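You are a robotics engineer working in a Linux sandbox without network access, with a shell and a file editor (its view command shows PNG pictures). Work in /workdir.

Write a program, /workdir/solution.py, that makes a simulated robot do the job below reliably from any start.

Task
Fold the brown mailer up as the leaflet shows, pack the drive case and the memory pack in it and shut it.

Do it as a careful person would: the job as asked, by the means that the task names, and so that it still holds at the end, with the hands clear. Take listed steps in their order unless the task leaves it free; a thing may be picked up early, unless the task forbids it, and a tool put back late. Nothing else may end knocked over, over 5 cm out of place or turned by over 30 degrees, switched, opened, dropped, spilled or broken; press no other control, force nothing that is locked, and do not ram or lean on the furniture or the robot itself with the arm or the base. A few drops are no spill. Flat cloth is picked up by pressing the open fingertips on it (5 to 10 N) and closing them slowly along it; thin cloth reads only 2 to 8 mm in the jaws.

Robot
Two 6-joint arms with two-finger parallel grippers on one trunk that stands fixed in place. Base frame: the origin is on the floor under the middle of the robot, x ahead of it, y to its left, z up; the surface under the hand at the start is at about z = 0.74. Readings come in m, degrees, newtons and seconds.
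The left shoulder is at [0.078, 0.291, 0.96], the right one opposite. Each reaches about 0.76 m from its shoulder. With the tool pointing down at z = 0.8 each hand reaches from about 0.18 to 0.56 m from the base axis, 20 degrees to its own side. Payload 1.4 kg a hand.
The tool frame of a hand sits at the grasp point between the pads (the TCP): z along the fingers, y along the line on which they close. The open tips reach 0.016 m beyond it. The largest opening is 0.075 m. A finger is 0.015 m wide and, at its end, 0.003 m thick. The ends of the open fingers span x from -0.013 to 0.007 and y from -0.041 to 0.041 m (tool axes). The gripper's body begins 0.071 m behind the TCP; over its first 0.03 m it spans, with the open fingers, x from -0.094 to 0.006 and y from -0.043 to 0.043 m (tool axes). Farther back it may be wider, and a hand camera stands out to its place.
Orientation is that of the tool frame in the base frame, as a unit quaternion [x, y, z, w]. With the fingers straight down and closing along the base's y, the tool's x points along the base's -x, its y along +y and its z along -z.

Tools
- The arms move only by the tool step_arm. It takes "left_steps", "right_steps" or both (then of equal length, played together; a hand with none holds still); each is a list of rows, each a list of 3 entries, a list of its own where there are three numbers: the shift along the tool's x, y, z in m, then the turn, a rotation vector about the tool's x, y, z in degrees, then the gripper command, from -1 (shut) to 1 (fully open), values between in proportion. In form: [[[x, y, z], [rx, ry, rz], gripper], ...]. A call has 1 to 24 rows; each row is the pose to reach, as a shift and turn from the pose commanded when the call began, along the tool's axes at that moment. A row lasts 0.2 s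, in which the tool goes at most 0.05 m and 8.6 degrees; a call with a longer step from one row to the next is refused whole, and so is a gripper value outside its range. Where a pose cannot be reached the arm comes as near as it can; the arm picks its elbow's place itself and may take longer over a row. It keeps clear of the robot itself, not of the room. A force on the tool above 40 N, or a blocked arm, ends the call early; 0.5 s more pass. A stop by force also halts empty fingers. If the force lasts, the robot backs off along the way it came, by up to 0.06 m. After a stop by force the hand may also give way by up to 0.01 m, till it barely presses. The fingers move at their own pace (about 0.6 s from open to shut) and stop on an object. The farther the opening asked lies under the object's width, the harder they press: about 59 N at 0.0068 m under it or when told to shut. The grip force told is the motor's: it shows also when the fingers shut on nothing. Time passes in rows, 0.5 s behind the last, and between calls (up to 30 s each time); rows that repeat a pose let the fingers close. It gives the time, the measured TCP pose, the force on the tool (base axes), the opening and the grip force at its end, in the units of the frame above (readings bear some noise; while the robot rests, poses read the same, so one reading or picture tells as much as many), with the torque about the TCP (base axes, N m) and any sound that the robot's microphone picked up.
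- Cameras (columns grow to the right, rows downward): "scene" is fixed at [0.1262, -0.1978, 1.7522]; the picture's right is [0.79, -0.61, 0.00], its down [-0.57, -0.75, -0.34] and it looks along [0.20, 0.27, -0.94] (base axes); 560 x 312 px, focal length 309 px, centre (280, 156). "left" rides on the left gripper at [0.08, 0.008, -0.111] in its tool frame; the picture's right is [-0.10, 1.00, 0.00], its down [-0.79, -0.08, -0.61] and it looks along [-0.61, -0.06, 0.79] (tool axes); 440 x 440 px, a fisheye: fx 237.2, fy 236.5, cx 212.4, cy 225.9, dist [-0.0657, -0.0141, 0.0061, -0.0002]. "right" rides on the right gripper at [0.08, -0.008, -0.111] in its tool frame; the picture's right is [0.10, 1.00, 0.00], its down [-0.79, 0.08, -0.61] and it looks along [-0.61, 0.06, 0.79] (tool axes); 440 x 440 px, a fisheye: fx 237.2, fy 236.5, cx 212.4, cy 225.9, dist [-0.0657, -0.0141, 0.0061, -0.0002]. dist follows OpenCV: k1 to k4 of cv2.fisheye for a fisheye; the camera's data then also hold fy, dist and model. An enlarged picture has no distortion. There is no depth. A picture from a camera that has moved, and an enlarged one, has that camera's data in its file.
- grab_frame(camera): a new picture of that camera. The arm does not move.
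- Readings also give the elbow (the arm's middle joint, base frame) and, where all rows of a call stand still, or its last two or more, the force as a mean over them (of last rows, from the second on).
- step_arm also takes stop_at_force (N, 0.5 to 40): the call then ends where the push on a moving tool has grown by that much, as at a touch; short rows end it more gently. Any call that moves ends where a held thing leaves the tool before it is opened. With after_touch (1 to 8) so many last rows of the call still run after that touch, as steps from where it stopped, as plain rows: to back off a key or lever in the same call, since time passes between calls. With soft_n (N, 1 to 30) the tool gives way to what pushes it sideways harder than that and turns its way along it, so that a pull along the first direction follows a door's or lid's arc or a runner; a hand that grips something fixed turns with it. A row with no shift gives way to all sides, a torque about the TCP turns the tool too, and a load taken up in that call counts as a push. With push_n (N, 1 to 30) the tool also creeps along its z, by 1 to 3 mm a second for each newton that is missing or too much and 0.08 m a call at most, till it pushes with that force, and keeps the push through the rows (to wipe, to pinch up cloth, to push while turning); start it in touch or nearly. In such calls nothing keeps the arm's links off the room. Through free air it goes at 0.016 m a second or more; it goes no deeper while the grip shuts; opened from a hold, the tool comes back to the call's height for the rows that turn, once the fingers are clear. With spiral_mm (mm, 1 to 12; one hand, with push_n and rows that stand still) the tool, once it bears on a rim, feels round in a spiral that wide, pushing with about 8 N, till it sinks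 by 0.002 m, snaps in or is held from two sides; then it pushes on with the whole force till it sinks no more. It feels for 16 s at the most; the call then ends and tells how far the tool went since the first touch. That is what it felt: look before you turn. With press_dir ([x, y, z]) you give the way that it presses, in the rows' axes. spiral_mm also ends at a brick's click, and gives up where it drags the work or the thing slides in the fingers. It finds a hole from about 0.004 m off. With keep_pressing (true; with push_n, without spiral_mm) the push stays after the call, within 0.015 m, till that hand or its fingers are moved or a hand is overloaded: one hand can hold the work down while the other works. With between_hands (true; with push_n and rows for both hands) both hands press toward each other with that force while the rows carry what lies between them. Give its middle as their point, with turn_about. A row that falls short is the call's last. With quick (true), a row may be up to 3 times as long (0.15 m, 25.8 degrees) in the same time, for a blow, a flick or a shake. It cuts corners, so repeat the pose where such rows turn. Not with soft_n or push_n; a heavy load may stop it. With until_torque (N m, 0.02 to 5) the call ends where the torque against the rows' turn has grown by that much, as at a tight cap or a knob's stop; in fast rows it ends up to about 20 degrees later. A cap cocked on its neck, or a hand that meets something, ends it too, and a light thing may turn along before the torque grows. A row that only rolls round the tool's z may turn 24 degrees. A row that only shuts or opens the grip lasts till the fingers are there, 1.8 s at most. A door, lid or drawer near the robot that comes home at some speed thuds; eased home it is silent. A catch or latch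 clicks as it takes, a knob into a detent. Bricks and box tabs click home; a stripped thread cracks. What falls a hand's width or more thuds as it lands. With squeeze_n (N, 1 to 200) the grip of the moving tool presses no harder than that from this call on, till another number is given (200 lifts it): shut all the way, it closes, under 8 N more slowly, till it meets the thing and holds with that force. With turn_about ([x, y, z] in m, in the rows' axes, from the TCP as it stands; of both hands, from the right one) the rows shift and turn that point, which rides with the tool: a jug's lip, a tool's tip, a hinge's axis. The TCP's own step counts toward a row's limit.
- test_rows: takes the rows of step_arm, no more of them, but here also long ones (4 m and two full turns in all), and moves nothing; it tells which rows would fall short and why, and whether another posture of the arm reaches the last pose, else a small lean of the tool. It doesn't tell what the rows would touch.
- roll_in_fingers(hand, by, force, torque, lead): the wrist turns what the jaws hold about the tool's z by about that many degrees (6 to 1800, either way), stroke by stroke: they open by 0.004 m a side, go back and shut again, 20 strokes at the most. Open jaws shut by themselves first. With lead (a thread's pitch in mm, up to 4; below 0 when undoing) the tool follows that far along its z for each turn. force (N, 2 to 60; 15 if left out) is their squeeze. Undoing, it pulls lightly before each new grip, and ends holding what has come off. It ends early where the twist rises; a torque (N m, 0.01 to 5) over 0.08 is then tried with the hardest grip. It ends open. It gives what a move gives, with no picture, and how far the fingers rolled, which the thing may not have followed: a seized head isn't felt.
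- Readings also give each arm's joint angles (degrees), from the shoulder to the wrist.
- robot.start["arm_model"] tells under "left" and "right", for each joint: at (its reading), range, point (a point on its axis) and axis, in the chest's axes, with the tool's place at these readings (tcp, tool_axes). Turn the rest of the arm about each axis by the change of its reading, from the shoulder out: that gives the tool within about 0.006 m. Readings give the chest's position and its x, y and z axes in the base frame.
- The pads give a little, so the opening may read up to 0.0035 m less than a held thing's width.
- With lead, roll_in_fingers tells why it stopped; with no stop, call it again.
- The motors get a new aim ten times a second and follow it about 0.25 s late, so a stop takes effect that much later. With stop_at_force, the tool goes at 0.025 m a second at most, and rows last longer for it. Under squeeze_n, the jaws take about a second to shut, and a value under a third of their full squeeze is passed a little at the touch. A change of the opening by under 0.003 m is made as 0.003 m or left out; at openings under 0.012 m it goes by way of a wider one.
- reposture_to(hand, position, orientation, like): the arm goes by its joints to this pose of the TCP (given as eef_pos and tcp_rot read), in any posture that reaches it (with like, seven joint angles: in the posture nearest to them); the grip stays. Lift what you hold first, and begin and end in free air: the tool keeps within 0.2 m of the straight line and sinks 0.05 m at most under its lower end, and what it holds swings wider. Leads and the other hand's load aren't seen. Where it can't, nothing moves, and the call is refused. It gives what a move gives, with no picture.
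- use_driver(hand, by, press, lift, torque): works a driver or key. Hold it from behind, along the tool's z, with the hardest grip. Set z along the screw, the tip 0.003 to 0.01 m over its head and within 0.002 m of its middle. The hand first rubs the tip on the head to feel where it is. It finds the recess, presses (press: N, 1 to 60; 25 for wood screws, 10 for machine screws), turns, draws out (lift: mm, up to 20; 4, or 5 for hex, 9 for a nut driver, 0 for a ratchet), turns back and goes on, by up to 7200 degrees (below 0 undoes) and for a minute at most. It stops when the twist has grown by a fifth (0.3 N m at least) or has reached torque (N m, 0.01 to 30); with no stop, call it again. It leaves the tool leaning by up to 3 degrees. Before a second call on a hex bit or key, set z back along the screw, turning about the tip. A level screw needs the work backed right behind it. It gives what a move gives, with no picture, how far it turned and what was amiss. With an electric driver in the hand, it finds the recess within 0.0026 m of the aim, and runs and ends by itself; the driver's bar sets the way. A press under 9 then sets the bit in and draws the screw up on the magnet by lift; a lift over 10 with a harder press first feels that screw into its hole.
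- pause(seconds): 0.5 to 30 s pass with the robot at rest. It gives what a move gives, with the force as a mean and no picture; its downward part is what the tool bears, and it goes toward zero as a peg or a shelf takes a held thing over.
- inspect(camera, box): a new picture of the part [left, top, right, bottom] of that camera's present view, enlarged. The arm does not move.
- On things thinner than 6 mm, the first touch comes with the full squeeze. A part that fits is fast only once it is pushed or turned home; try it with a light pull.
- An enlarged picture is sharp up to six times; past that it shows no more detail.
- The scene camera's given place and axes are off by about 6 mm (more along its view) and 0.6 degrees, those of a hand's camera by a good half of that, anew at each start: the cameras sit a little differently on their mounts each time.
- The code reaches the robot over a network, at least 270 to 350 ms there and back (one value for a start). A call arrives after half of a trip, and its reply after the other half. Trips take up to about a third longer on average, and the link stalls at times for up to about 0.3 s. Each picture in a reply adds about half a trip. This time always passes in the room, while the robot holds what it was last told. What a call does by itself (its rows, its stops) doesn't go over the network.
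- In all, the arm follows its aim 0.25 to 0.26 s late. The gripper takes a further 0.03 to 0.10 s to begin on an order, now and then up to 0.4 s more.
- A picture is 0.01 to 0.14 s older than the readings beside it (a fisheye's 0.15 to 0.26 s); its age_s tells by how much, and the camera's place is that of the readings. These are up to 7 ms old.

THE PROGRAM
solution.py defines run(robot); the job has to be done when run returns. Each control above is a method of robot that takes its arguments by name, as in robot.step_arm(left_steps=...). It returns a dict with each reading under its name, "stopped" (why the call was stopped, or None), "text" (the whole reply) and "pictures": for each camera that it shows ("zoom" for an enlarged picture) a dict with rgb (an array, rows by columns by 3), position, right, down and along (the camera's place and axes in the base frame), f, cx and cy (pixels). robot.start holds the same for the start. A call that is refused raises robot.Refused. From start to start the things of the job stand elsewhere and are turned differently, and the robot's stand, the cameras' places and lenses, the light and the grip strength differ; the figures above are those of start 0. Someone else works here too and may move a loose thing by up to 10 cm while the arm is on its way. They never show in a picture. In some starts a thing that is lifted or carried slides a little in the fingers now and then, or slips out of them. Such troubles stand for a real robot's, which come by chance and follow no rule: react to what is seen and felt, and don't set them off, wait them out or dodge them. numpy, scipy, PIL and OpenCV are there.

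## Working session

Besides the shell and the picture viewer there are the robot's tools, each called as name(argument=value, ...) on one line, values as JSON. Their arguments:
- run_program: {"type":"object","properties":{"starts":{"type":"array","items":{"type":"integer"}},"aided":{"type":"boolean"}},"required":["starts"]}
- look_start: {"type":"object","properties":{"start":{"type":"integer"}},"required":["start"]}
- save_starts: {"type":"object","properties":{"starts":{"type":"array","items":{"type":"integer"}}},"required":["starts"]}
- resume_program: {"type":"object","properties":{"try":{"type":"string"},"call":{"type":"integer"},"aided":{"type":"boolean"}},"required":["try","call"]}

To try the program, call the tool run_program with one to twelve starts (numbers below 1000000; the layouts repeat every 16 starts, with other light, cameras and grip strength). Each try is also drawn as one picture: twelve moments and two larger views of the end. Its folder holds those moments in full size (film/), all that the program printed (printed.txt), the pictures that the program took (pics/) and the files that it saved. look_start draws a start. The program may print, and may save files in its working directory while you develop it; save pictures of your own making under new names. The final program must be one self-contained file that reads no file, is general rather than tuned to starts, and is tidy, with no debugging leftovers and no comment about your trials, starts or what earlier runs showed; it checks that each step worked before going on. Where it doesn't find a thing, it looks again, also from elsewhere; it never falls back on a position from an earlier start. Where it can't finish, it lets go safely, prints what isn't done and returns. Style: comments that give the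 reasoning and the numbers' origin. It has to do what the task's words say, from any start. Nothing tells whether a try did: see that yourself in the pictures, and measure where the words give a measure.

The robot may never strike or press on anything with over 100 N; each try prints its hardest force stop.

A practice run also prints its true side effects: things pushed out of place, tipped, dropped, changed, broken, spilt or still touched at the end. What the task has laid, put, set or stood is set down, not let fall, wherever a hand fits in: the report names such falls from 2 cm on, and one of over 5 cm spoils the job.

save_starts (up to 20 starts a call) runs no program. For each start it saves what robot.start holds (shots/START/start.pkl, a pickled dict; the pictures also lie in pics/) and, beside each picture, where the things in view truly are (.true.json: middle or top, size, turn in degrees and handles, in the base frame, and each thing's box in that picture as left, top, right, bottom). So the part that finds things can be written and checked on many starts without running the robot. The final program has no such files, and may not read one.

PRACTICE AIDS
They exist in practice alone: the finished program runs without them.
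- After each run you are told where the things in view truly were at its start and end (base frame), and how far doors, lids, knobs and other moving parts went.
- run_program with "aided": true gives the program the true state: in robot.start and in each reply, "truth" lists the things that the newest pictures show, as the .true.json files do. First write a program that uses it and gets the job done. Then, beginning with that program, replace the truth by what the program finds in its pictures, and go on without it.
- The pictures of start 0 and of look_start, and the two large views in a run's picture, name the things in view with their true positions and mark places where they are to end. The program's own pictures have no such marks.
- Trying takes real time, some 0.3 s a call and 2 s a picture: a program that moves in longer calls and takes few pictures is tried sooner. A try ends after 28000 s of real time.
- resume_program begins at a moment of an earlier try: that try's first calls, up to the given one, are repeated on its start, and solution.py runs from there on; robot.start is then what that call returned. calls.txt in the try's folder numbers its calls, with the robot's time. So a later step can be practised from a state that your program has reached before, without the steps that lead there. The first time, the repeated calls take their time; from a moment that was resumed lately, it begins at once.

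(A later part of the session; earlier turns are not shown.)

```bash
cd /workdir && cat dev/src/10_geom.py dev/src/20_arm.py dev/src/30_view.py dev/src/40_mailer.py
```

```text
import re

import cv2
import numpy as np
from scipy.ndimage import map_coordinates
from scipy.spatial import cKDTree
from scipy.spatial.transform import Rotation

# Lengths are in mm throughout; metres appear only where the robot is spoken to.
TABLE = 740.0
X, Y, Z = np.eye(3)


class Failed(Exception):
    """A step could not be made to work."""


class Slipped(Failed):
    """What a hand carried has left it."""


def require(condition, otherwise):
    if not condition:
        raise Failed(otherwise)


# ------------------------------------------------------------------ geometry

def unit(v):
    v = np.asarray(v, float)
    return v / np.linalg.norm(v, axis=-1, keepdims=True)


def cross(a, b):
    """np.cross without its overhead, which would dominate the arm's kinematics."""
    return a[..., [1, 2, 0]] * b[..., [2, 0, 1]] - a[..., [2, 0, 1]] * b[..., [1, 2, 0]]


def spin(v):
    """Rotation matrix of a rotation vector (radians)."""
    a = np.sqrt(v @ v)
    if a < 1e-12:
        return np.eye(3)
    x, y, z = v / a
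    k = np.array([[0, -z, y], [z, 0, -x], [-y, x, 0]])
    return np.eye(3) + np.sin(a) * k + (1 - np.cos(a)) * k @ k


def rot(axis, deg):
    return spin(unit(axis) * np.radians(deg))


def rotvec(R):
    v = np.array([R[2, 1] - R[1, 2], R[0, 2] - R[2, 0], R[1, 0] - R[0, 1]]) / 2
    s, c = np.sqrt(v @ v), (np.trace(R) - 1) / 2
    if c < -0.9:
        return Rotation.from_matrix(R).as_rotvec()
    return v if s < 1e-9 else v * np.arctan2(s, c) / s


def pose(p=(0, 0, 0), R=None):
    T = np.eye(4)
    T[:3, 3] = p
    if R is not None:
        T[:3, :3] = R
    return T


def twist(d):
    """Pose from a shift and a rotation vector."""
    return pose(d[:3], spin(d[3:]))


def inv(T):
    return pose(-T[:3, :3].T @ T[:3, 3], T[:3, :3].T)


def apply(T, P):
    return np.asarray(P, float) @ T[:3, :3].T + T[:3, 3]


def gap(A, B):
    """Shift and rotation vector, in the outer frame's axes, that take pose A to pose B."""
    return np.r_[B[:3, 3] - A[:3, 3], rotvec(B[:3, :3] @ A[:3, :3].T)]


def blend(A, B, f):
    d = gap(A, B) * f
    return pose(A[:3, 3] + d[:3], spin(d[3:]) @ A[:3, :3])


def apart(A, B):
    """Distance (mm) and angle (degrees) between two poses."""
    d = gap(A, B)
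    return np.linalg.norm(d[:3]), np.degrees(np.linalg.norm(d[3:]))


def shifted(T, d):
    return pose(d) @ T


def polar(r, deg):
    return r * np.cos(deg * DEG), r * np.sin(deg * DEG)


def steps(first, last, most):
    """Even steps of at most `most` from after `first` up to `last`."""
    return np.linspace(first, last, max(1, int(np.ceil(abs(last - first) / most))) + 1)[1:]


def grid(*spans, step):
    """Points that fill a box, given as a (low, high) span for each axis."""
    axes = [np.linspace(a, b, int(np.ceil((b - a) / step)) + 1) for a, b in spans]
    return np.stack(np.meshgrid(*axes), -1).reshape(-1, len(spans))


def on_table(x, y, yaw):
    return pose((x, y, TABLE), rot(Z, yaw))


def place_of(F):
    return np.r_[F[:2, 3], np.degrees(np.arctan2(F[1, 0] - F[0, 1], F[0, 0] + F[1, 1]))]


def wrap(deg, period=360):
    return (deg + period / 2) % period - period / 2


def along_edges(chains, step):
    """Evenly spaced points on polylines, with the direction of the line at each."""
    points, ways = [], []
    for chain in chains:
        for a, b in zip(np.array(chain[:-1], float), np.array(chain[1:], float)):
            n = max(1, int(np.linalg.norm(b - a) / step))
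            points += [a + (b - a) * (i + 0.5) / n for i in range(n)]
            ways += [unit(b - a)] * n
    return np.array(points), np.array(ways)


# ------------------------------------------------------------------ the arms

DEG = np.pi / 180
JOINTS = [0, 1, 3, 4, 5, 6]      # the third of the seven listed joints does not exist


class Arm:
    """One arm: the kinematics that its readings follow, and where it truly is.

    The readings come from the motors. The true hand differs from them by what `error` holds:
    the place of the arm's foot (6), the joints' zeros (6), the camera's seat on the hand (6),
    the joints' sag per N m of weight (6) and their play (6). It is fitted anew at each start.
    """
    FOOT, ZERO, SEAT, SAG, PLAY = (slice(6 * i, 6 * i + 6) for i in range(5))
    # Usual values and spreads of the errors; the seat's are those given for the hand cameras.
    USUAL = np.r_[0, 0, 0, 0, -.7 * DEG, np.zeros(13), np.array([0, .06, .05, .4, .4, 0]) * DEG,
                  np.array([.16, .05, .01, .11, .09, .08]) * DEG]
    SPREAD = np.r_[[12] * 3, np.array([.2, .5, .2, .8, .8, .8, 2.5, 2.5, 2.5]) * DEG,
                   [3.5] * 3, [.3 * DEG] * 3, np.array([.001, .02, .03, .1, .15, .001]) * DEG,
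                   [.025 * DEG] * 6]
    # A moving joint trails its command by its friction over its stiffness.
    FRICTION = np.array([.24, .76, .56, .40, .44, .44]) * DEG
    STIFFNESS = np.array([80, 80, 80, 10, 10, 10])                   # N m / rad

    def __init__(self, name, start):
        self.name, self.side = name, 1 if name == "left" else -1
        model, chest = start["arm_model"][name], np.array(start["chest position"])
        self.home = np.radians(model["at"])[JOINTS]
        self.low, self.high = np.radians(model["range"])[JOINTS].T
        self.points = (np.array(model["point"])[JOINTS] + chest) * 1000
        self.axes = unit(np.array(model["axis"])[JOINTS])
        self.tool = pose((model["tcp"] + chest) * 1000,
                         Rotation.from_matrix(np.array(model["tool_axes"]).T).as_matrix())
        self.mount = inv(self.tool) @ stated_pose(start["pictures"][name])
        self.error = self.USUAL.copy()
        self.q = self.home.copy()           # motor angles as last read
        self.aim = self.home.copy()         # motor angles wanted at the end of the last move
        self.sent = self.home.copy()        # motor angles commanded to get there
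        self.way = np.zeros(6)              # the way each joint last went
        self.goal = self.tool.copy()        # true pose wanted at the end of the last move
        self.load = np.zeros(3)             # force (N) with which the hand is meant to press
        self.grip, self.opening = 1.0, start[name + "_opening"] * 1000

    def chain(self, q):
        """Tool pose, joint points and joint axes of the ideal arm."""
        R, t, points, axes = np.eye(3), np.zeros(3), np.empty((6, 3)), np.empty((6, 3))
        for i in range(6):
            points[i], axes[i] = R @ self.points[i] + t, R @ self.axes[i]
            R = R @ spin(self.axes[i] * (q[i] - self.home[i]))
            t = points[i] - R @ self.points[i]
        return pose(t, R) @ self.tool, points, axes

    def jacobian(self, q):
        T, points, axes = self.chain(q)
        return T, np.vstack([cross(axes, T[:3, 3] - points).T, axes.T])

    def weight_torques(self, q):
        """N m on each joint from point masses (kg) for upper arm, forearm, wrist and hand."""
        T, points, axes = self.chain(q)
        masses = (((points[1] + points[2]) / 2, 1.2, 2), ((points[2] + points[3]) / 2, 0.9, 3),
                  (points[4], 0.45, 4), (apply(T, (-40, 0, -110)), 0.9, 6))
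        torque = np.zeros(6)
        for at, kg, n in masses:
            torque[:n] -= 9.81e-3 * kg * cross(axes[:n], at - points[:n])[:, 2]
        return torque

    def bend(self, q, way, error, torque=None):
        """How far the links are from the motors' angles."""
        torque = self.weight_torques(q) if torque is None else torque
        # Play is taken up behind the motion in the big joints, by the hand's weight in the wrist.
        slack = np.r_[-way[:3], np.tanh(torque[3:] / 0.05)]
        return error[self.ZERO] + error[self.SAG] * torque + error[self.PLAY] * slack

    @staticmethod
    def foot(error):
        middle = pose((400, 0, TABLE))      # turned about the work, so shifts and turns decouple
        return middle @ twist(error[Arm.FOOT]) @ inv(middle)

    def true_pose(self, q=None, way=None, error=None, torque=None):
        q, way = self.q if q is None else q, self.way if way is None else way
        error = self.error if error is None else error
        return self.foot(error) @ self.chain(q + self.bend(q, way, error, torque))[0]

    def camera_seat(self, error=None):
        return self.mount @ twist((self.error if error is None else error)[self.SEAT])

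    def ideal_angles(self, T, q, margin=0.0):
        """Angles near q that put the ideal arm at T, and by how much (about mm) it misses."""
        weight = np.array([1, 1, 1, 200, 200, 200])
        for _ in range(40):
            now, J = self.jacobian(q)
            miss, J = gap(now, T) * weight, J * weight[:, None]
            step = np.linalg.solve(J.T @ J + 20 * np.eye(6), J.T @ miss)
            new = np.clip(q + step * min(1, 0.35 / (np.abs(step).max() + 1e-12)),
                          self.low + margin, self.high - margin)
            done, q = np.abs(new - q).max() < 2e-5, new
            if done:
                break
        return q, np.linalg.norm(miss)

    def angles_for(self, T, q, way=None):
        """Motor angles near q that truly put the hand at T, and the miss."""
        way = self.way if way is None else way
        links, miss = self.ideal_angles(inv(self.foot(self.error)) @ T, q, -0.2)
        q = links - self.bend(links, way, self.error)
        inside = np.clip(q, self.low + DEG, self.high - DEG)
        return inside, miss + 200 * np.abs(inside - q).max()

    def read(self, reply):
        """Motor angles from the rounded joint and pose readings together."""
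        q = np.radians(reply[self.name + "_joint angles"])[JOINTS]
        T = pose(np.array(reply[self.name + "_eef_pos"]) * 1000,
                 Rotation.from_quat(reply[self.name + "_tcp_rot"]).as_matrix())
        now, J = self.jacobian(q)
        weight = 1 / np.array([.15, .15, .15, 6e-4, 6e-4, 6e-4])
        J = J * weight[:, None]
        self.q = q + np.linalg.solve(J.T @ J + np.eye(6) / (.03 * DEG) ** 2,
                                     J.T @ (gap(now, T) * weight))
        self.opening = reply[self.name + "_opening"] * 1000
        self.force = np.array(reply[self.name + "_ft_force"])
        self.torque = np.array(reply[self.name + "_ft_torque"])

    def command_for(self, T, load):
        """Motor command that brings the hand to T next, pressing with `load` (N) at the tips.

        Each joint is led by its friction in the way it has to go, so that it does not trail.
        """
        q, miss = self.angles_for(T, self.aim)
        turn = q - self.aim
        way = np.where(np.abs(turn) > 0.04 * DEG, np.sign(turn), self.way)
        q = q + self.error[self.PLAY] * np.r_[(way - self.way)[:3], 0, 0, 0]
        self.aim, self.way, self.goal, self.load = q, way, T, np.asarray(load, float)
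        return q + 0.85 * self.FRICTION * way + self.give(q, self.load), miss

    def loaded_pose(self):
        """The true pose, with the sag from what the hand now presses on."""
        pushed = self.jacobian(self.q)[1].T @ np.r_[self.force / 1000, self.torque]
        return self.true_pose(torque=self.weight_torques(self.q) + pushed)

    def tip(self):
        return apply(self.true_pose(), (0, 0, TIP))

    def tip_error(self):
        return self.tip() - apply(self.goal, (0, 0, TIP))

    def give(self, q, load):
        """Turn of the soft joints under a force (N) at the fingertips, and a torque (N m) if given."""
        T, points, axes = self.chain(q)
        levers = np.c_[cross(axes, apply(T, (0, 0, TIP)) - points) / 1000, axes]
        return levers[:, :len(load)] @ load / self.STIFFNESS


# ------------------------------------------------------------------ pictures

TIP = 16.0      # the fingertips end this far beyond the tool's origin


def stated_pose(picture):
    axes = np.array([picture["right"], picture["down"], picture["along"]], float).T
    return pose(np.array(picture["position"]) * 1000, Rotation.from_matrix(axes).as_matrix())


class View:
    """A picture with its lens and the best known pose of its camera."""

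    def __init__(self, picture, camera=None):
        self.lens, self.rgb = picture, np.asarray(picture["rgb"])
        self.camera = stated_pose(picture) if camera is None else camera
        smooth = cv2.GaussianBlur(self.rgb.astype(np.float32), (0, 0), 0.6)
        self.light = smooth.sum(2)
        self.red = smooth[..., 0] - smooth[..., 1]      # above zero on card, below on the mat
        # Colours are judged against the green mat, which cancels each camera's cast. In log red
        # and log blue over green, grey things then read (0.32, 0.25) and the card (0.62, -0.05).
        tint = np.log((smooth[..., ::2] + 4) / (smooth[..., 1:2] + 4))
        green = (tint[..., 0] < -0.15) & (tint[..., 1] < -0.08)
        green[0, 0] = True
        r, b = np.moveaxis(tint - (np.median(tint[green], 0) if green.mean() > 0.01 else (-.31, -.24)), 2, 0)
        self.brown, self.bright = r - b, self.light > 1.3 * np.median(self.light[green])
        self.mat = np.hypot(r, b) < 0.13
        self.card = (r > 0.47) & (r - b > 0.42)
        self.grey = (np.hypot(r - 0.32, b - 0.25) < 0.15) & (self.light > 30)
        self.stripe = r < -0.13                         # the memory pack's green
        self.open = np.ones(r.shape, bool)              # where the robot does not hide the room

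    def project(self, P, camera=None):
        lens = self.lens
        x, y, z = apply(inv(self.camera if camera is None else camera), np.atleast_2d(P)).T
        if "dist" in lens:
            r, k = np.hypot(x, y), lens["dist"]
            a = np.arctan2(r, z)
            a2 = a * a
            s = a * (1 + a2 * (k[0] + a2 * (k[1] + a2 * (k[2] + a2 * k[3])))) / (r + 1e-9)
        else:
            s = 1 / np.maximum(z, 1e-3)
        return np.c_[lens["cx"] + lens["f"] * x * s, lens["cy"] + lens.get("fy", lens["f"]) * y * s]

    @staticmethod
    def sample(image, uv):
        """Values at picture coordinates, in which a pixel's middle is at 0.5."""
        return map_coordinates(image, [uv[..., 1] - .5, uv[..., 0] - .5], order=1, cval=0)

    def across(self, P, way, out, camera=None):
        """Where edge points appear, and the normal of the edge there on the side of `out`."""
        uv = self.project(P, camera)
        t = self.project(P + way, camera) - uv
        n = unit(np.c_[t[:, 1], -t[:, 0]] + 1e-9)
        return uv, n * np.sign(((self.project(P + out, camera) - uv) * n).sum(1))[:, None]


def strongest_step(profile, allowed, offsets, least):
    """Place of the steepest allowed fall in each profile, sampled every half pixel."""
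    fall = profile[:, 4:-8] - profile[:, 8:-4]
    offsets = offsets[6:-6]
    score = np.where(allowed, fall, 0) * (1 - 0.3 * (offsets / offsets[-1]) ** 2)
    rows, k = np.arange(len(fall)), score.argmax(1)
    found = (score[rows, k] > least) & (k > 0) & (k < len(offsets) - 1)
    k = np.clip(k, 1, len(offsets) - 2)
    a, b, c = fall[rows, k - 1], fall[rows, k], fall[rows, k + 1]
    return offsets[k] + 0.5 * np.clip((a - c) / np.minimum(2 * (a - 2 * b + c), -1e-6), -1, 1), found


def card_edges(view, uv, n, reach):
    """How far along n from uv brown card gives way to green mat, and where it does at all."""
    offsets = np.arange(-reach - 3, reach + 3.01, 0.5)
    at = uv[:, None] + offsets[None, :, None] * n[:, None]
    red = view.sample(view.red, at)
    hue = red / (view.sample(view.light, at) + 60)
    return strongest_step(red, (hue[:, :-12] > 0.02) & (hue[:, 12:] < -0.025), offsets, 10)


def finger_edges(view, uv, n, reach):
    """The same for a dark finger against anything lighter."""
    offsets = np.arange(-reach - 3, reach + 3.01, 0.5)
    light = view.sample(view.light, uv[:, None] + offsets[None, :, None] * n[:, None])
    return strongest_step(-light, light[:, :-12] < 0.75 * light[:, 12:], offsets, 25)


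def solve_robust(residual, x, steps, pull, scale, rounds=4):
    """Gauss-Newton that lets residuals far over `scale` go.

    `pull` is the prior as (mean, spread). Returns the solution, its information matrix and
    the residuals.
    """
    mean, spread = pull
    for _ in range(rounds):
        r = residual(x)
        J = np.array([(residual(x + d) - r) / d.sum() for d in np.diag(steps)]).T
        weighted = J / (scale ** 2 + r ** 2)[:, None]
        info = weighted.T @ J
        x = x - np.linalg.solve(info + np.diag(spread ** -2.0),
                                weighted.T @ r + (x - mean) / spread ** 2)
    return x, info, residual(x)


# ------------------------------------------------------------------ the mailer

# The mailer's frame lies under the middle of its floor: x toward the lid, y to the left, z up.
# Sizes were measured on rectified pictures of the flat blank.
THICK = 2.8


def mirrored(half):
    return half + [(x, -y) for x, y in reversed(half)]


def make_panels():
    """name: (parent, a point of the crease, the crease's axis, outline in the flat blank)."""
    ear = [(57.3, 90), (57.3, 135.8), (61.2, 139.8), (97, 139.8), (111.2, 114.8), (112.7, 90)]
    panels = {
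        "floor": (None, None, -Y, mirrored([(-54, 93), (54, 93)])),
        "front": ("floor", (-54, 0), Y, mirrored(
            [(-104, 1), (-105.5, 5.5), (-109.5, 9.5), (-115, 11), (-115, 90.2), (-54, 90.2)])),
        "back": ("floor", (54, 0), -Y, mirrored([(54, 90.2), (115.2, 90.2)])),
        "lid": ("back", (115.2, 0), -Y, mirrored([(115.2, 82.3), (219.5, 82.3)])),
        "flap": ("lid", (219.5, 0), -Y, mirrored(
            [(219.5, 77.3), (252, 77.3), (260, 75.7), (267.6, 70.5), (272, 63.3), (273.7, 55.5)])),
    }
    for s in (1, -1):
        for name, parent, y, outline in (
                ("front ear", "front", 90, [(-x, y) for x, y in reversed(ear)]),
                ("back ear", "back", 90, ear),
                ("outer", "floor", 93, [(-55.4, 93), (-55.4, 154.4), (55.4, 154.4), (55.4, 93)]),
                ("top", ("outer", s), 154.2, [(-51.3, 154.2), (-51, 161), (51, 161), (51.3, 154.2)]),
                ("inner", ("top", s), 161, [(-51, 161), (-48.2, 219.8), (48.2, 219.8), (51, 161)]),
                ("wing", "lid", 82, [(118, 82), (119, 90.5), (123, 99.6), (128.4, 107.4),
                                     (136.9, 116.1), (148.6, 125.4), (162, 133.7), (194.3, 133.7),
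                                     (212.7, 82)])):
            panels[name, s] = (parent, (0, s * y), s * X, [(x, s * y) for x, y in outline[::s]])
    return panels


PANELS = make_panels()


class Mailer:
    """Where the mailer lies and how far each crease is folded (degrees; 90 in the shut box)."""

    def __init__(self, place):
        self.place = np.array(place, float)         # x, y, and the turn about z in degrees
        self.fold = dict.fromkeys(PANELS, 0.0)
        self.pivot = -54.0      # the floor's own "fold" is its tilt about the line x = pivot

    @property
    def frame(self):
        return on_table(*self.place)

    def hand(self, side, at, heading, lean=0.0, toward=0.0, point=(0, 0, TIP), roll=0.0):
        """As hand(), in the mailer's frame and with the tool's `point` at `at`.

        The figures are those for the left side; on the right (side -1) all is mirrored.
        """
        T = pose(np.multiply(at, (1, side, 1)), rot(-Y, roll)) @ hand(0 * Z, side * heading, lean, side * toward)
        return self.frame @ T @ pose(TIP * Z - np.multiply(point, (1, side, 1)))

    def panel_poses(self, changes=None, frame=None):
        """For each panel, the pose that takes points of the flat blank to where they are now."""
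        fold = {**self.fold, **(changes or {})}
        poses, base = {}, self.frame if frame is None else frame
        for name, (parent, at, axis, _) in PANELS.items():
            R = spin(axis * fold[name] * DEG)
            at = np.array([*at, THICK / 2]) if parent else self.pivot * X
            poses[name] = poses.get(parent, base) @ pose(at - R @ at, R)
        return poses

    def points(self):
        """Points all over the card as it stands."""
        return np.concatenate([apply(T, SHEETS[name]) for name, T in self.panel_poses().items()])


def sheet_points(outline, step=7.0):
    corners = np.float32(outline)
    filling = [p for p in grid(*zip(corners.min(0), corners.max(0)), step=step)
               if cv2.pointPolygonTest(corners, tuple(map(float, p)), False) > 0]
    P = np.array([*filling, *along_edges([outline + outline[:1]], step)[0]])
    return np.c_[P, np.full(len(P), THICK / 2)]


SHEETS = {name: sheet_points(panel[3]) for name, panel in PANELS.items()}


def rim_samples(step=4.0):
    """Points on the flat blank's rim, the way the rim runs there, and its outward normal."""
    solids = [np.float32(p[3]) for p in PANELS.values()]
    points, ways = along_edges([p[3] + p[3][:1] for p in PANELS.values()], step)
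    out = np.c_[-ways[:, 1], ways[:, 0]]
    free = [all(cv2.pointPolygonTest(s, tuple(p + n * d), False) < 0 for s in solids for d in (1, 4))
            for p, n in zip(points, out)]
    return tuple(np.c_[a[free], np.zeros(sum(free))] for a in (points, ways, out))


RIM = rim_samples()
POSE_STEPS = np.r_[[1e-2] * 3, [1e-4] * 3]


def rim_targets(view, camera, reach):
    """Rim points of the flat blank, seen from `camera` in its frame, and the edges found."""
    P, way, out = RIM
    turned_away = ((camera[:3, 3] - P) * out).sum(1) < 0    # then the upper corner is the outline
    P = P + np.outer(turned_away * THICK, Z)
    uv, n = view.across(P, way, out, camera)
    shift, found = card_edges(view, uv, n, reach)
    return P[found], n[found], ((uv * n).sum(1) + shift)[found]


def camera_from_blank(view, camera, reaches=(24, 16, 10, 6, 4, 3, 3)):
    """The camera's pose in the flat blank's frame, its information matrix, and the fit's count."""
    info, count = np.zeros((6, 6)), 0
    for reach in reaches:
        P, n, target = rim_targets(view, camera, reach)
        if len(P) < 30:
            return camera, info, 0
        x, info, r = solve_robust(
            lambda x: (view.project(P, camera @ twist(x)) * n).sum(1) - target, np.zeros(6),
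            POSE_STEPS, (np.zeros(6), np.r_[[8] * 3, [4 * DEG] * 3]), max(0.5, reach / 6), 3)
        camera, count = camera @ twist(x), int((np.abs(r) < 0.7).sum())
    return camera, info, count


def finger_outline():
    """Points on the outline of the open fingers, as the hand's own camera sees it (tool frame)."""
    lines = (((6.1, 2.45, 13), (6.1, 6.35, -9), 6, Y), ((6.1, 8.65, -16), (6.1, 20.8, -45), 6, Y),
             ((-13.1, 0, 9), (-35.9, 0, -25), 10, -Y), ((6.1, 0.8, 15.5), (6.1, 1.2, 15.5), 3, Z))
    rows = [(p * (1, s, 1), unit(np.subtract(b, a)) * (1, s, 1), out * (1, s, 1))
            for s in (1, -1) for a, b, n, out in lines for p in np.linspace(a, b, n) + 38.1 * Y]
    return tuple(np.array(column) for column in zip(*rows))


def seat_from_fingers(arm, views):
    """The camera's seat error from pictures of the wide open fingers, with its information."""
    P, way, out = finger_outline()
    x, prior = np.zeros(6), (np.zeros(6), Arm.SPREAD[Arm.SEAT])
    for reach in (12, 6, 3, 2, 2):
        uv, n = views[0].across(P, way, out, arm.mount @ twist(x))
        shifts = np.ma.array([np.ma.array(shift, mask=~found) for shift, found in
                              (finger_edges(view, uv, n, reach) for view in views)])
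        shift = np.ma.median(shifts, 0)
        ok, target = ~np.ma.getmaskarray(shift), (uv * n).sum(1) + shift.filled(0)
        x, info, _ = solve_robust(
            lambda x: ((views[0].project(P, arm.mount @ twist(x)) * n).sum(1) - target)[ok],
            x, POSE_STEPS, prior, max(0.4, reach / 6))
    return x, info


def whitener(info, floor):
    """Matrix that scales a 6-vector by its uncertainty: that of `info`, plus `floor`."""
    cover = np.linalg.inv(info + np.diag(1e-4 / floor ** 2)) + np.diag(floor ** 2)
    return np.linalg.cholesky(np.linalg.inv(cover)).T


def fit_arms(arms, sights, seats, place, place_spread):
    """Fit both arms' errors and the blank's place to sights of the flat blank.

    A sight is (arm, motor angles, ways, camera pose in the blank's frame, information).
    """
    size = len(Arm.USUAL)
    floor = np.r_[[.3] * 3, [.06 * DEG] * 3]        # what the model of the arm leaves unexplained
    rows = [(arm, q, way, arm.weight_torques(q), inv(camera), whitener(info, floor))
            for arm, q, way, camera, info in sights]

    def residual(x):
        errors = {arm: x[3 + i * size:3 + (i + 1) * size] for i, arm in enumerate(arms)}
        to_blank, r = inv(on_table(*x[:3])), []
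        for arm, q, way, torque, from_seen, white in rows:
            e = errors[arm]
            D = from_seen @ to_blank @ arm.true_pose(q, way, e, torque) @ arm.camera_seat(e)
            r.append(white @ gap(np.eye(4), D))
        for arm, (seat, info) in seats.items():
            r.append(whitener(info, floor / 3) @ (errors[arm][Arm.SEAT] - seat))
        return np.concatenate(r) / 3        # so that the robust fit lets go from 3 sigma on

    spread = np.r_[place_spread, np.tile(Arm.SPREAD, len(arms))]
    prior = np.r_[place, np.tile(Arm.USUAL, len(arms))], 3 * spread
    x = np.concatenate([place] + [arm.error for arm in arms])
    for scale in (30, 4, 1):
        x, _, r = solve_robust(lambda x: residual(x) / scale, x, spread / 100,
                               (prior[0], prior[1] * scale), 1, 1 if scale > 1 else 2)
    for i, arm in enumerate(arms):
        arm.error = x[3 + i * size:3 + (i + 1) * size]
    return x[:3], 3 * r


def place_flat(views, place, reaches=(14, 8, 4, 3)):
    """The flat blank's place from calibrated views, and how many rim points bear it out."""
    place = np.array(place, float)
    for reach in reaches:
        seen = [(v, *rim_targets(v, inv(on_table(*place)) @ v.camera, reach)) for v in views]
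        place, _, r = solve_robust(
            lambda x: np.concatenate([(v.project(apply(on_table(*x), P)) * n).sum(1) - target
                                      for v, P, n, target in seen]),
            place, np.full(3, 1e-2), (place, np.array([20, 20, 10.])), max(0.7, reach / 5), 3)
    return place, int((np.abs(r) < 1.5).sum())
```

```bash
cd /workdir && cat dev/src/44_survey.py dev/src/46_fit.py
```

```text
# ------------------------------------------------------------------ finding things on the table

class Plan:
    """A top view of a part of the table, `cell` mm to the pixel; rows go with x, columns with y."""

    def __init__(self, middle=(520, 0), half=(440, 680), cell=4.0):
        self.cell, self.corner = cell, np.subtract(middle, half)
        self.shape = tuple(int(2 * h / cell) + 1 for h in half)
        self.xy = self.corner + cell * np.moveaxis(np.indices(self.shape), 0, 2)

    def lay(self, view, image, height=0.0):
        """What `image` of that view shows at this height over the table; zero where it is hidden."""
        P = np.c_[self.xy.reshape(-1, 2), np.full(self.shape, TABLE + height).ravel()]
        return view.sample(np.float32(image) * view.open, view.project(P)).reshape(self.shape)

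    def cover(self, outlines, frame=np.eye(4)):
        """The cells inside polygons that are given in `frame`."""
        mask = np.zeros(self.shape, np.uint8)
        for outline in outlines:
            xy = apply(frame, np.c_[outline, np.zeros(len(outline))])[:, :2]
            cv2.fillPoly(mask, [np.int32(np.round((xy - self.corner)[:, ::-1] / self.cell * 16))], 1, shift=4)
        return mask > 0

    def distance(self, mask):
        """How far each cell is from the mask."""
        return cv2.distanceTransform(np.uint8(~mask), cv2.DIST_L2, 5) * self.cell

    def match(self, evidence, outlines, turns, allowed=True):
        """Where a shape best covers evidence of +1 and is ringed by -1; the score is 1 at best."""
        radius = max(np.hypot(*np.transpose(o)).max() for o in outlines) + 20
        stencil = Plan((0, 0), [np.ceil(radius / self.cell) * self.cell] * 2, self.cell)
        scores = []
        for turn in turns:
            inside = stencil.cover(outlines, on_table(0, 0, turn))
            ring = ~inside & (stencil.distance(inside) < 14)
            template = np.float32(inside / inside.sum() - ring / ring.sum()) / 2
            scores.append(cv2.filter2D(evidence, -1, template, borderType=cv2.BORDER_CONSTANT) * allowed)
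        scores = np.array(scores)
        k, i, j = np.nonzero(scores >= scores.max() - 0.015)    # the peak is flat: take its middle
        places = np.c_[self.xy[i, j], np.asarray(turns)[k]]
        best = places[scores[k, i, j].argmax()]
        off = places - best
        off[:, 2] = wrap(off[:, 2], 180)
        return best + off[np.abs(off).max(1) < 15].mean(0), scores.max()


BLANK = [panel[3] for panel in PANELS.values()]


def rectangle(x0, x1, y0, y1):
    return [(x0, y0), (x1, y0), (x1, y1), (x0, y1)]


def find_blank(views):
    """The flat blank's rough place from the view that shows it best, and the match's score."""
    plan = Plan()
    return max((plan.match(plan.lay(view, 1.0 * view.card - view.mat), BLANK, range(-180, 180, 4))
                for view in views), key=lambda found: found[1])


class Table:
    """Where the mat ends, and where the leaflet stands on it."""

    def __init__(self, views, blank):
        self.plan = plan = Plan()
        votes = sum(plan.lay(view, view.mat) for view in views)
        green = cv2.morphologyEx(np.uint8(votes > 0.7), cv2.MORPH_OPEN, np.ones((5, 5)))
        hull = cv2.convexHull(np.float32(plan.xy[largest_blob(green | plan.cover(BLANK, blank))]))
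        self.top = plan.cover([hull[:, 0]])
        self.inside = plan.distance(~self.top)
        # The leaflet is the largest patch of the top in which no camera sees the mat or the blank.
        covered = self.top & (green == 0) & (plan.distance(plan.cover(BLANK, blank)) > 8)
        leaflet = largest_blob(cv2.morphologyEx(np.uint8(covered), cv2.MORPH_OPEN, np.ones((7, 7))))
        self.leaflet = plan.distance(leaflet)
        columns = np.nonzero(leaflet.any(0))[0][::3]
        foot = plan.xy[leaflet.argmax(0)[columns], columns]
        # Its sheet rises 255 mm while it leans back by 155.
        self.points = np.concatenate([np.c_[foot + (155 * f, 0), np.full(len(foot), TABLE + 255 * f)]
                                      for f in np.linspace(0, 1, 22)])

    def at(self, image, P):
        """Values of one of the plan's images under the points P."""
        cells = (np.atleast_2d(P)[:, :2] - self.plan.corner) / self.plan.cell
        return map_coordinates(image, cells.T, order=1)


def largest_blob(mask):
    _, labels, stats, _ = cv2.connectedComponentsWithStats(np.uint8(mask))
    return labels == 1 + np.argmax(np.r_[stats[1:, cv2.CC_STAT_AREA], 0])


class Item:
    """A thing to pack: its size, and its place as x, y and the direction of its long side."""

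    def __init__(self, name, size, white, lean):
        self.name, self.size, self.white, self.place = name, np.array(size, float), white, None
        self.lean = lean        # of the fingers along it, so that the hand fits into the mailer
        self.outline = rectangle(*np.outer(size[:2], (-0.5, 0.5)).ravel())

    def points(self):
        a, b, c = self.size
        return apply(on_table(*self.place), grid((-a / 2, a / 2), (-b / 2, b / 2), (0, c), step=16))

    def find(self, views, plan, allowed=True):
        """The item's place in the plan and the match's score.

        At half its height, its outline lies evenly about its middle from wherever it is seen.
        """
        evidence = weight = 0
        for view in views:
            own = view.grey & view.bright | view.stripe if self.white else view.grey & ~view.bright
            evidence += plan.lay(view, 1.0 * own - (view.card | view.mat & ~view.bright), self.size[2] / 2)
            weight += plan.lay(view, view.light > 30, self.size[2] / 2)
        return plan.match(np.float32(evidence / np.maximum(weight, 1)), [self.outline],
                          np.arange(-90, 90, 1.5 * plan.cell), allowed)


# ------------------------------------------------------------------ measuring the half-folded mailer

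def edge_ring(outline, step=6.0):
    """A panel's corners with points between them, on both of its faces: (2, n, 3)."""
    ring = [a + (b - a) * f for a, b in zip(np.array(outline, float), np.roll(outline, -1, 0))
            for f in steps(0, 1, step / np.linalg.norm(b - a))]
    return np.array([np.c_[ring, np.full(len(ring), z)] for z in (0, THICK)])


RINGS = {name: edge_ring(panel[3]) for name, panel in PANELS.items()}
RING_ENDS = np.cumsum([ring.shape[1] for ring in RINGS.values()])
RING_NEXT = np.concatenate([np.roll(part, -1) for part in np.split(np.arange(RING_ENDS[-1]), RING_ENDS[:-1])])


class Outline:
    """Fits the mailer's outline to the brown in some views; x is its place and the chosen folds."""

    def __init__(self, box, views, folds):
        self.box, self.views, self.folds = box, views, folds
        self.evidence = [np.float32(view.open * (view.light > 30) * (2.0 * view.card - 1)) for view in views]
        self.prior = np.r_[box.place, [box.fold[name] for name in folds]]

    def corners(self, x):
        """Where the panels' rings appear in each view."""
        poses = self.box.panel_poses(dict(zip(self.folds, x[3:])), on_table(*x[:3]))
        P = np.concatenate([apply(poses[name], ring) for name, ring in RINGS.items()], 1)
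        return [view.project(P.reshape(-1, 3)).reshape(2, -1, 2) for view in self.views]

    @staticmethod
    def mask(view, uv):
        mask = np.zeros(view.open.shape, np.uint8)
        for face in np.int32((uv - 0.5).clip(-3000, 3000) * 8):
            for ring in np.split(face, RING_ENDS[:-1]):
                cv2.fillPoly(mask, [ring], 1, shift=3)
        return mask

    def overlap(self, x):
        """Brown pixels inside the outline less the others; unlikely folds cost a little."""
        inside = sum(cv2.sumElems(evidence * self.mask(view, uv))[0]
                     for view, evidence, uv in zip(self.views, self.evidence, self.corners(x)))
        return inside - 3 * np.abs(x - self.prior).sum()

    def search(self, x):
        """Try one number after the other: the place in shrinking steps, a fold over its whole range."""
        for step in (8, 4, 2):
            for i, axis in enumerate(np.eye(len(x))):
                if i < 3:
                    offsets = np.arange(-2, 3) * step / (1 + (i == 2))
                else:
                    offsets = np.r_[0, np.arange(-24, 150, 6) - x[i]] if step == 4 else np.arange(-2, 3) * step
                x = max((x + d * axis for d in offsets), key=self.overlap)
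        return x

    def targets(self, view, uv, reach):
        """Pieces of the outline for which the picture shows an edge: face, index, normal, place."""
        mask, ahead = self.mask(view, uv), uv[:, RING_NEXT]
        middle, along = (uv + ahead) / 2, (ahead - uv)[0]
        normal = unit(along[:, ::-1] * (1, -1) + 1e-9)
        index = np.tile(np.arange(len(normal)), 2)
        normal = np.r_[normal, -normal]
        face = (middle[:, index] * normal).sum(2).argmax(0)
        at = middle[face, index]
        free = np.all([view.sample(mask, at + d * normal) == 0 for d in (2.5, 5)], 0)
        free &= (view.sample(np.uint8(view.open), at) > 0) & (np.linalg.norm(along, axis=1)[index] > 1.5)
        face, index, normal, at = face[free], index[free], normal[free], at[free]
        offsets = np.arange(-reach - 3, reach + 3.01, 0.5)
        line = at[:, None] + offsets[None, :, None] * normal[:, None]
        card, other = (view.sample(np.float32(m & view.open), line) for m in (view.card, ~view.card & (view.light > 90)))
        shift, found = strongest_step(view.sample(view.brown, line), (card[:, :-12] > 0.6) & (other[:, 12:] > 0.6),
                                      offsets, 0.1)
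        return face[found], index[found], normal[found], ((at * normal).sum(1) + shift)[found], len(found)

    def refine(self, x):
        """Draw the outline onto the edges. Each picture may shift a little, as its camera may be off.

        Returns x, the uncertainty of each number, and the share of the outline that edges bear out.
        """
        size, count = len(x), 2 * len(self.views)
        spread = np.r_[15, 15, 8, [15] * (size - 3), [0.5] * count]
        x = mean = np.r_[x, np.zeros(count)]

        def shifted_corners(x):
            return [uv + d for uv, d in zip(self.corners(x[:size]), x[size:].reshape(-1, 2))]

        def residual(x):
            return np.concatenate([((uv[face, i] + uv[face, RING_NEXT[i]]) / 2 * normal).sum(1) - target
                                   for uv, (face, i, normal, target, _) in zip(shifted_corners(x), seen)])

        for reach in (9, 5, 3):
            seen = [self.targets(view, uv, reach) for view, uv in zip(self.views, shifted_corners(x))]
            x, info, r = solve_robust(residual, x, np.full(len(x), 0.05), (mean, spread), max(1, reach / 4), 3)
        self.seen, self.shifts = seen, x[size:]  # dbg
        sigma = np.sqrt(np.diag(np.linalg.inv(info + np.diag(spread ** -2.0))))
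        return x[:size], sigma[:size], (np.abs(r) < 2).sum() / (20 + sum(part[-1] for part in seen))


def fit_mailer(box, views, folds):
    """Set the mailer's place and the named folds from pictures; returns the folds' uncertainties."""
    outline = Outline(box, views, folds)
    x, sigma, share = outline.refine(outline.search(outline.prior))
    box.quality = (round(share, 2), sigma)  # dbg
    box.place = x[:3]
    box.fold.update(zip(folds, x[3:]))
    return dict(zip(folds, sigma[3:]))
```

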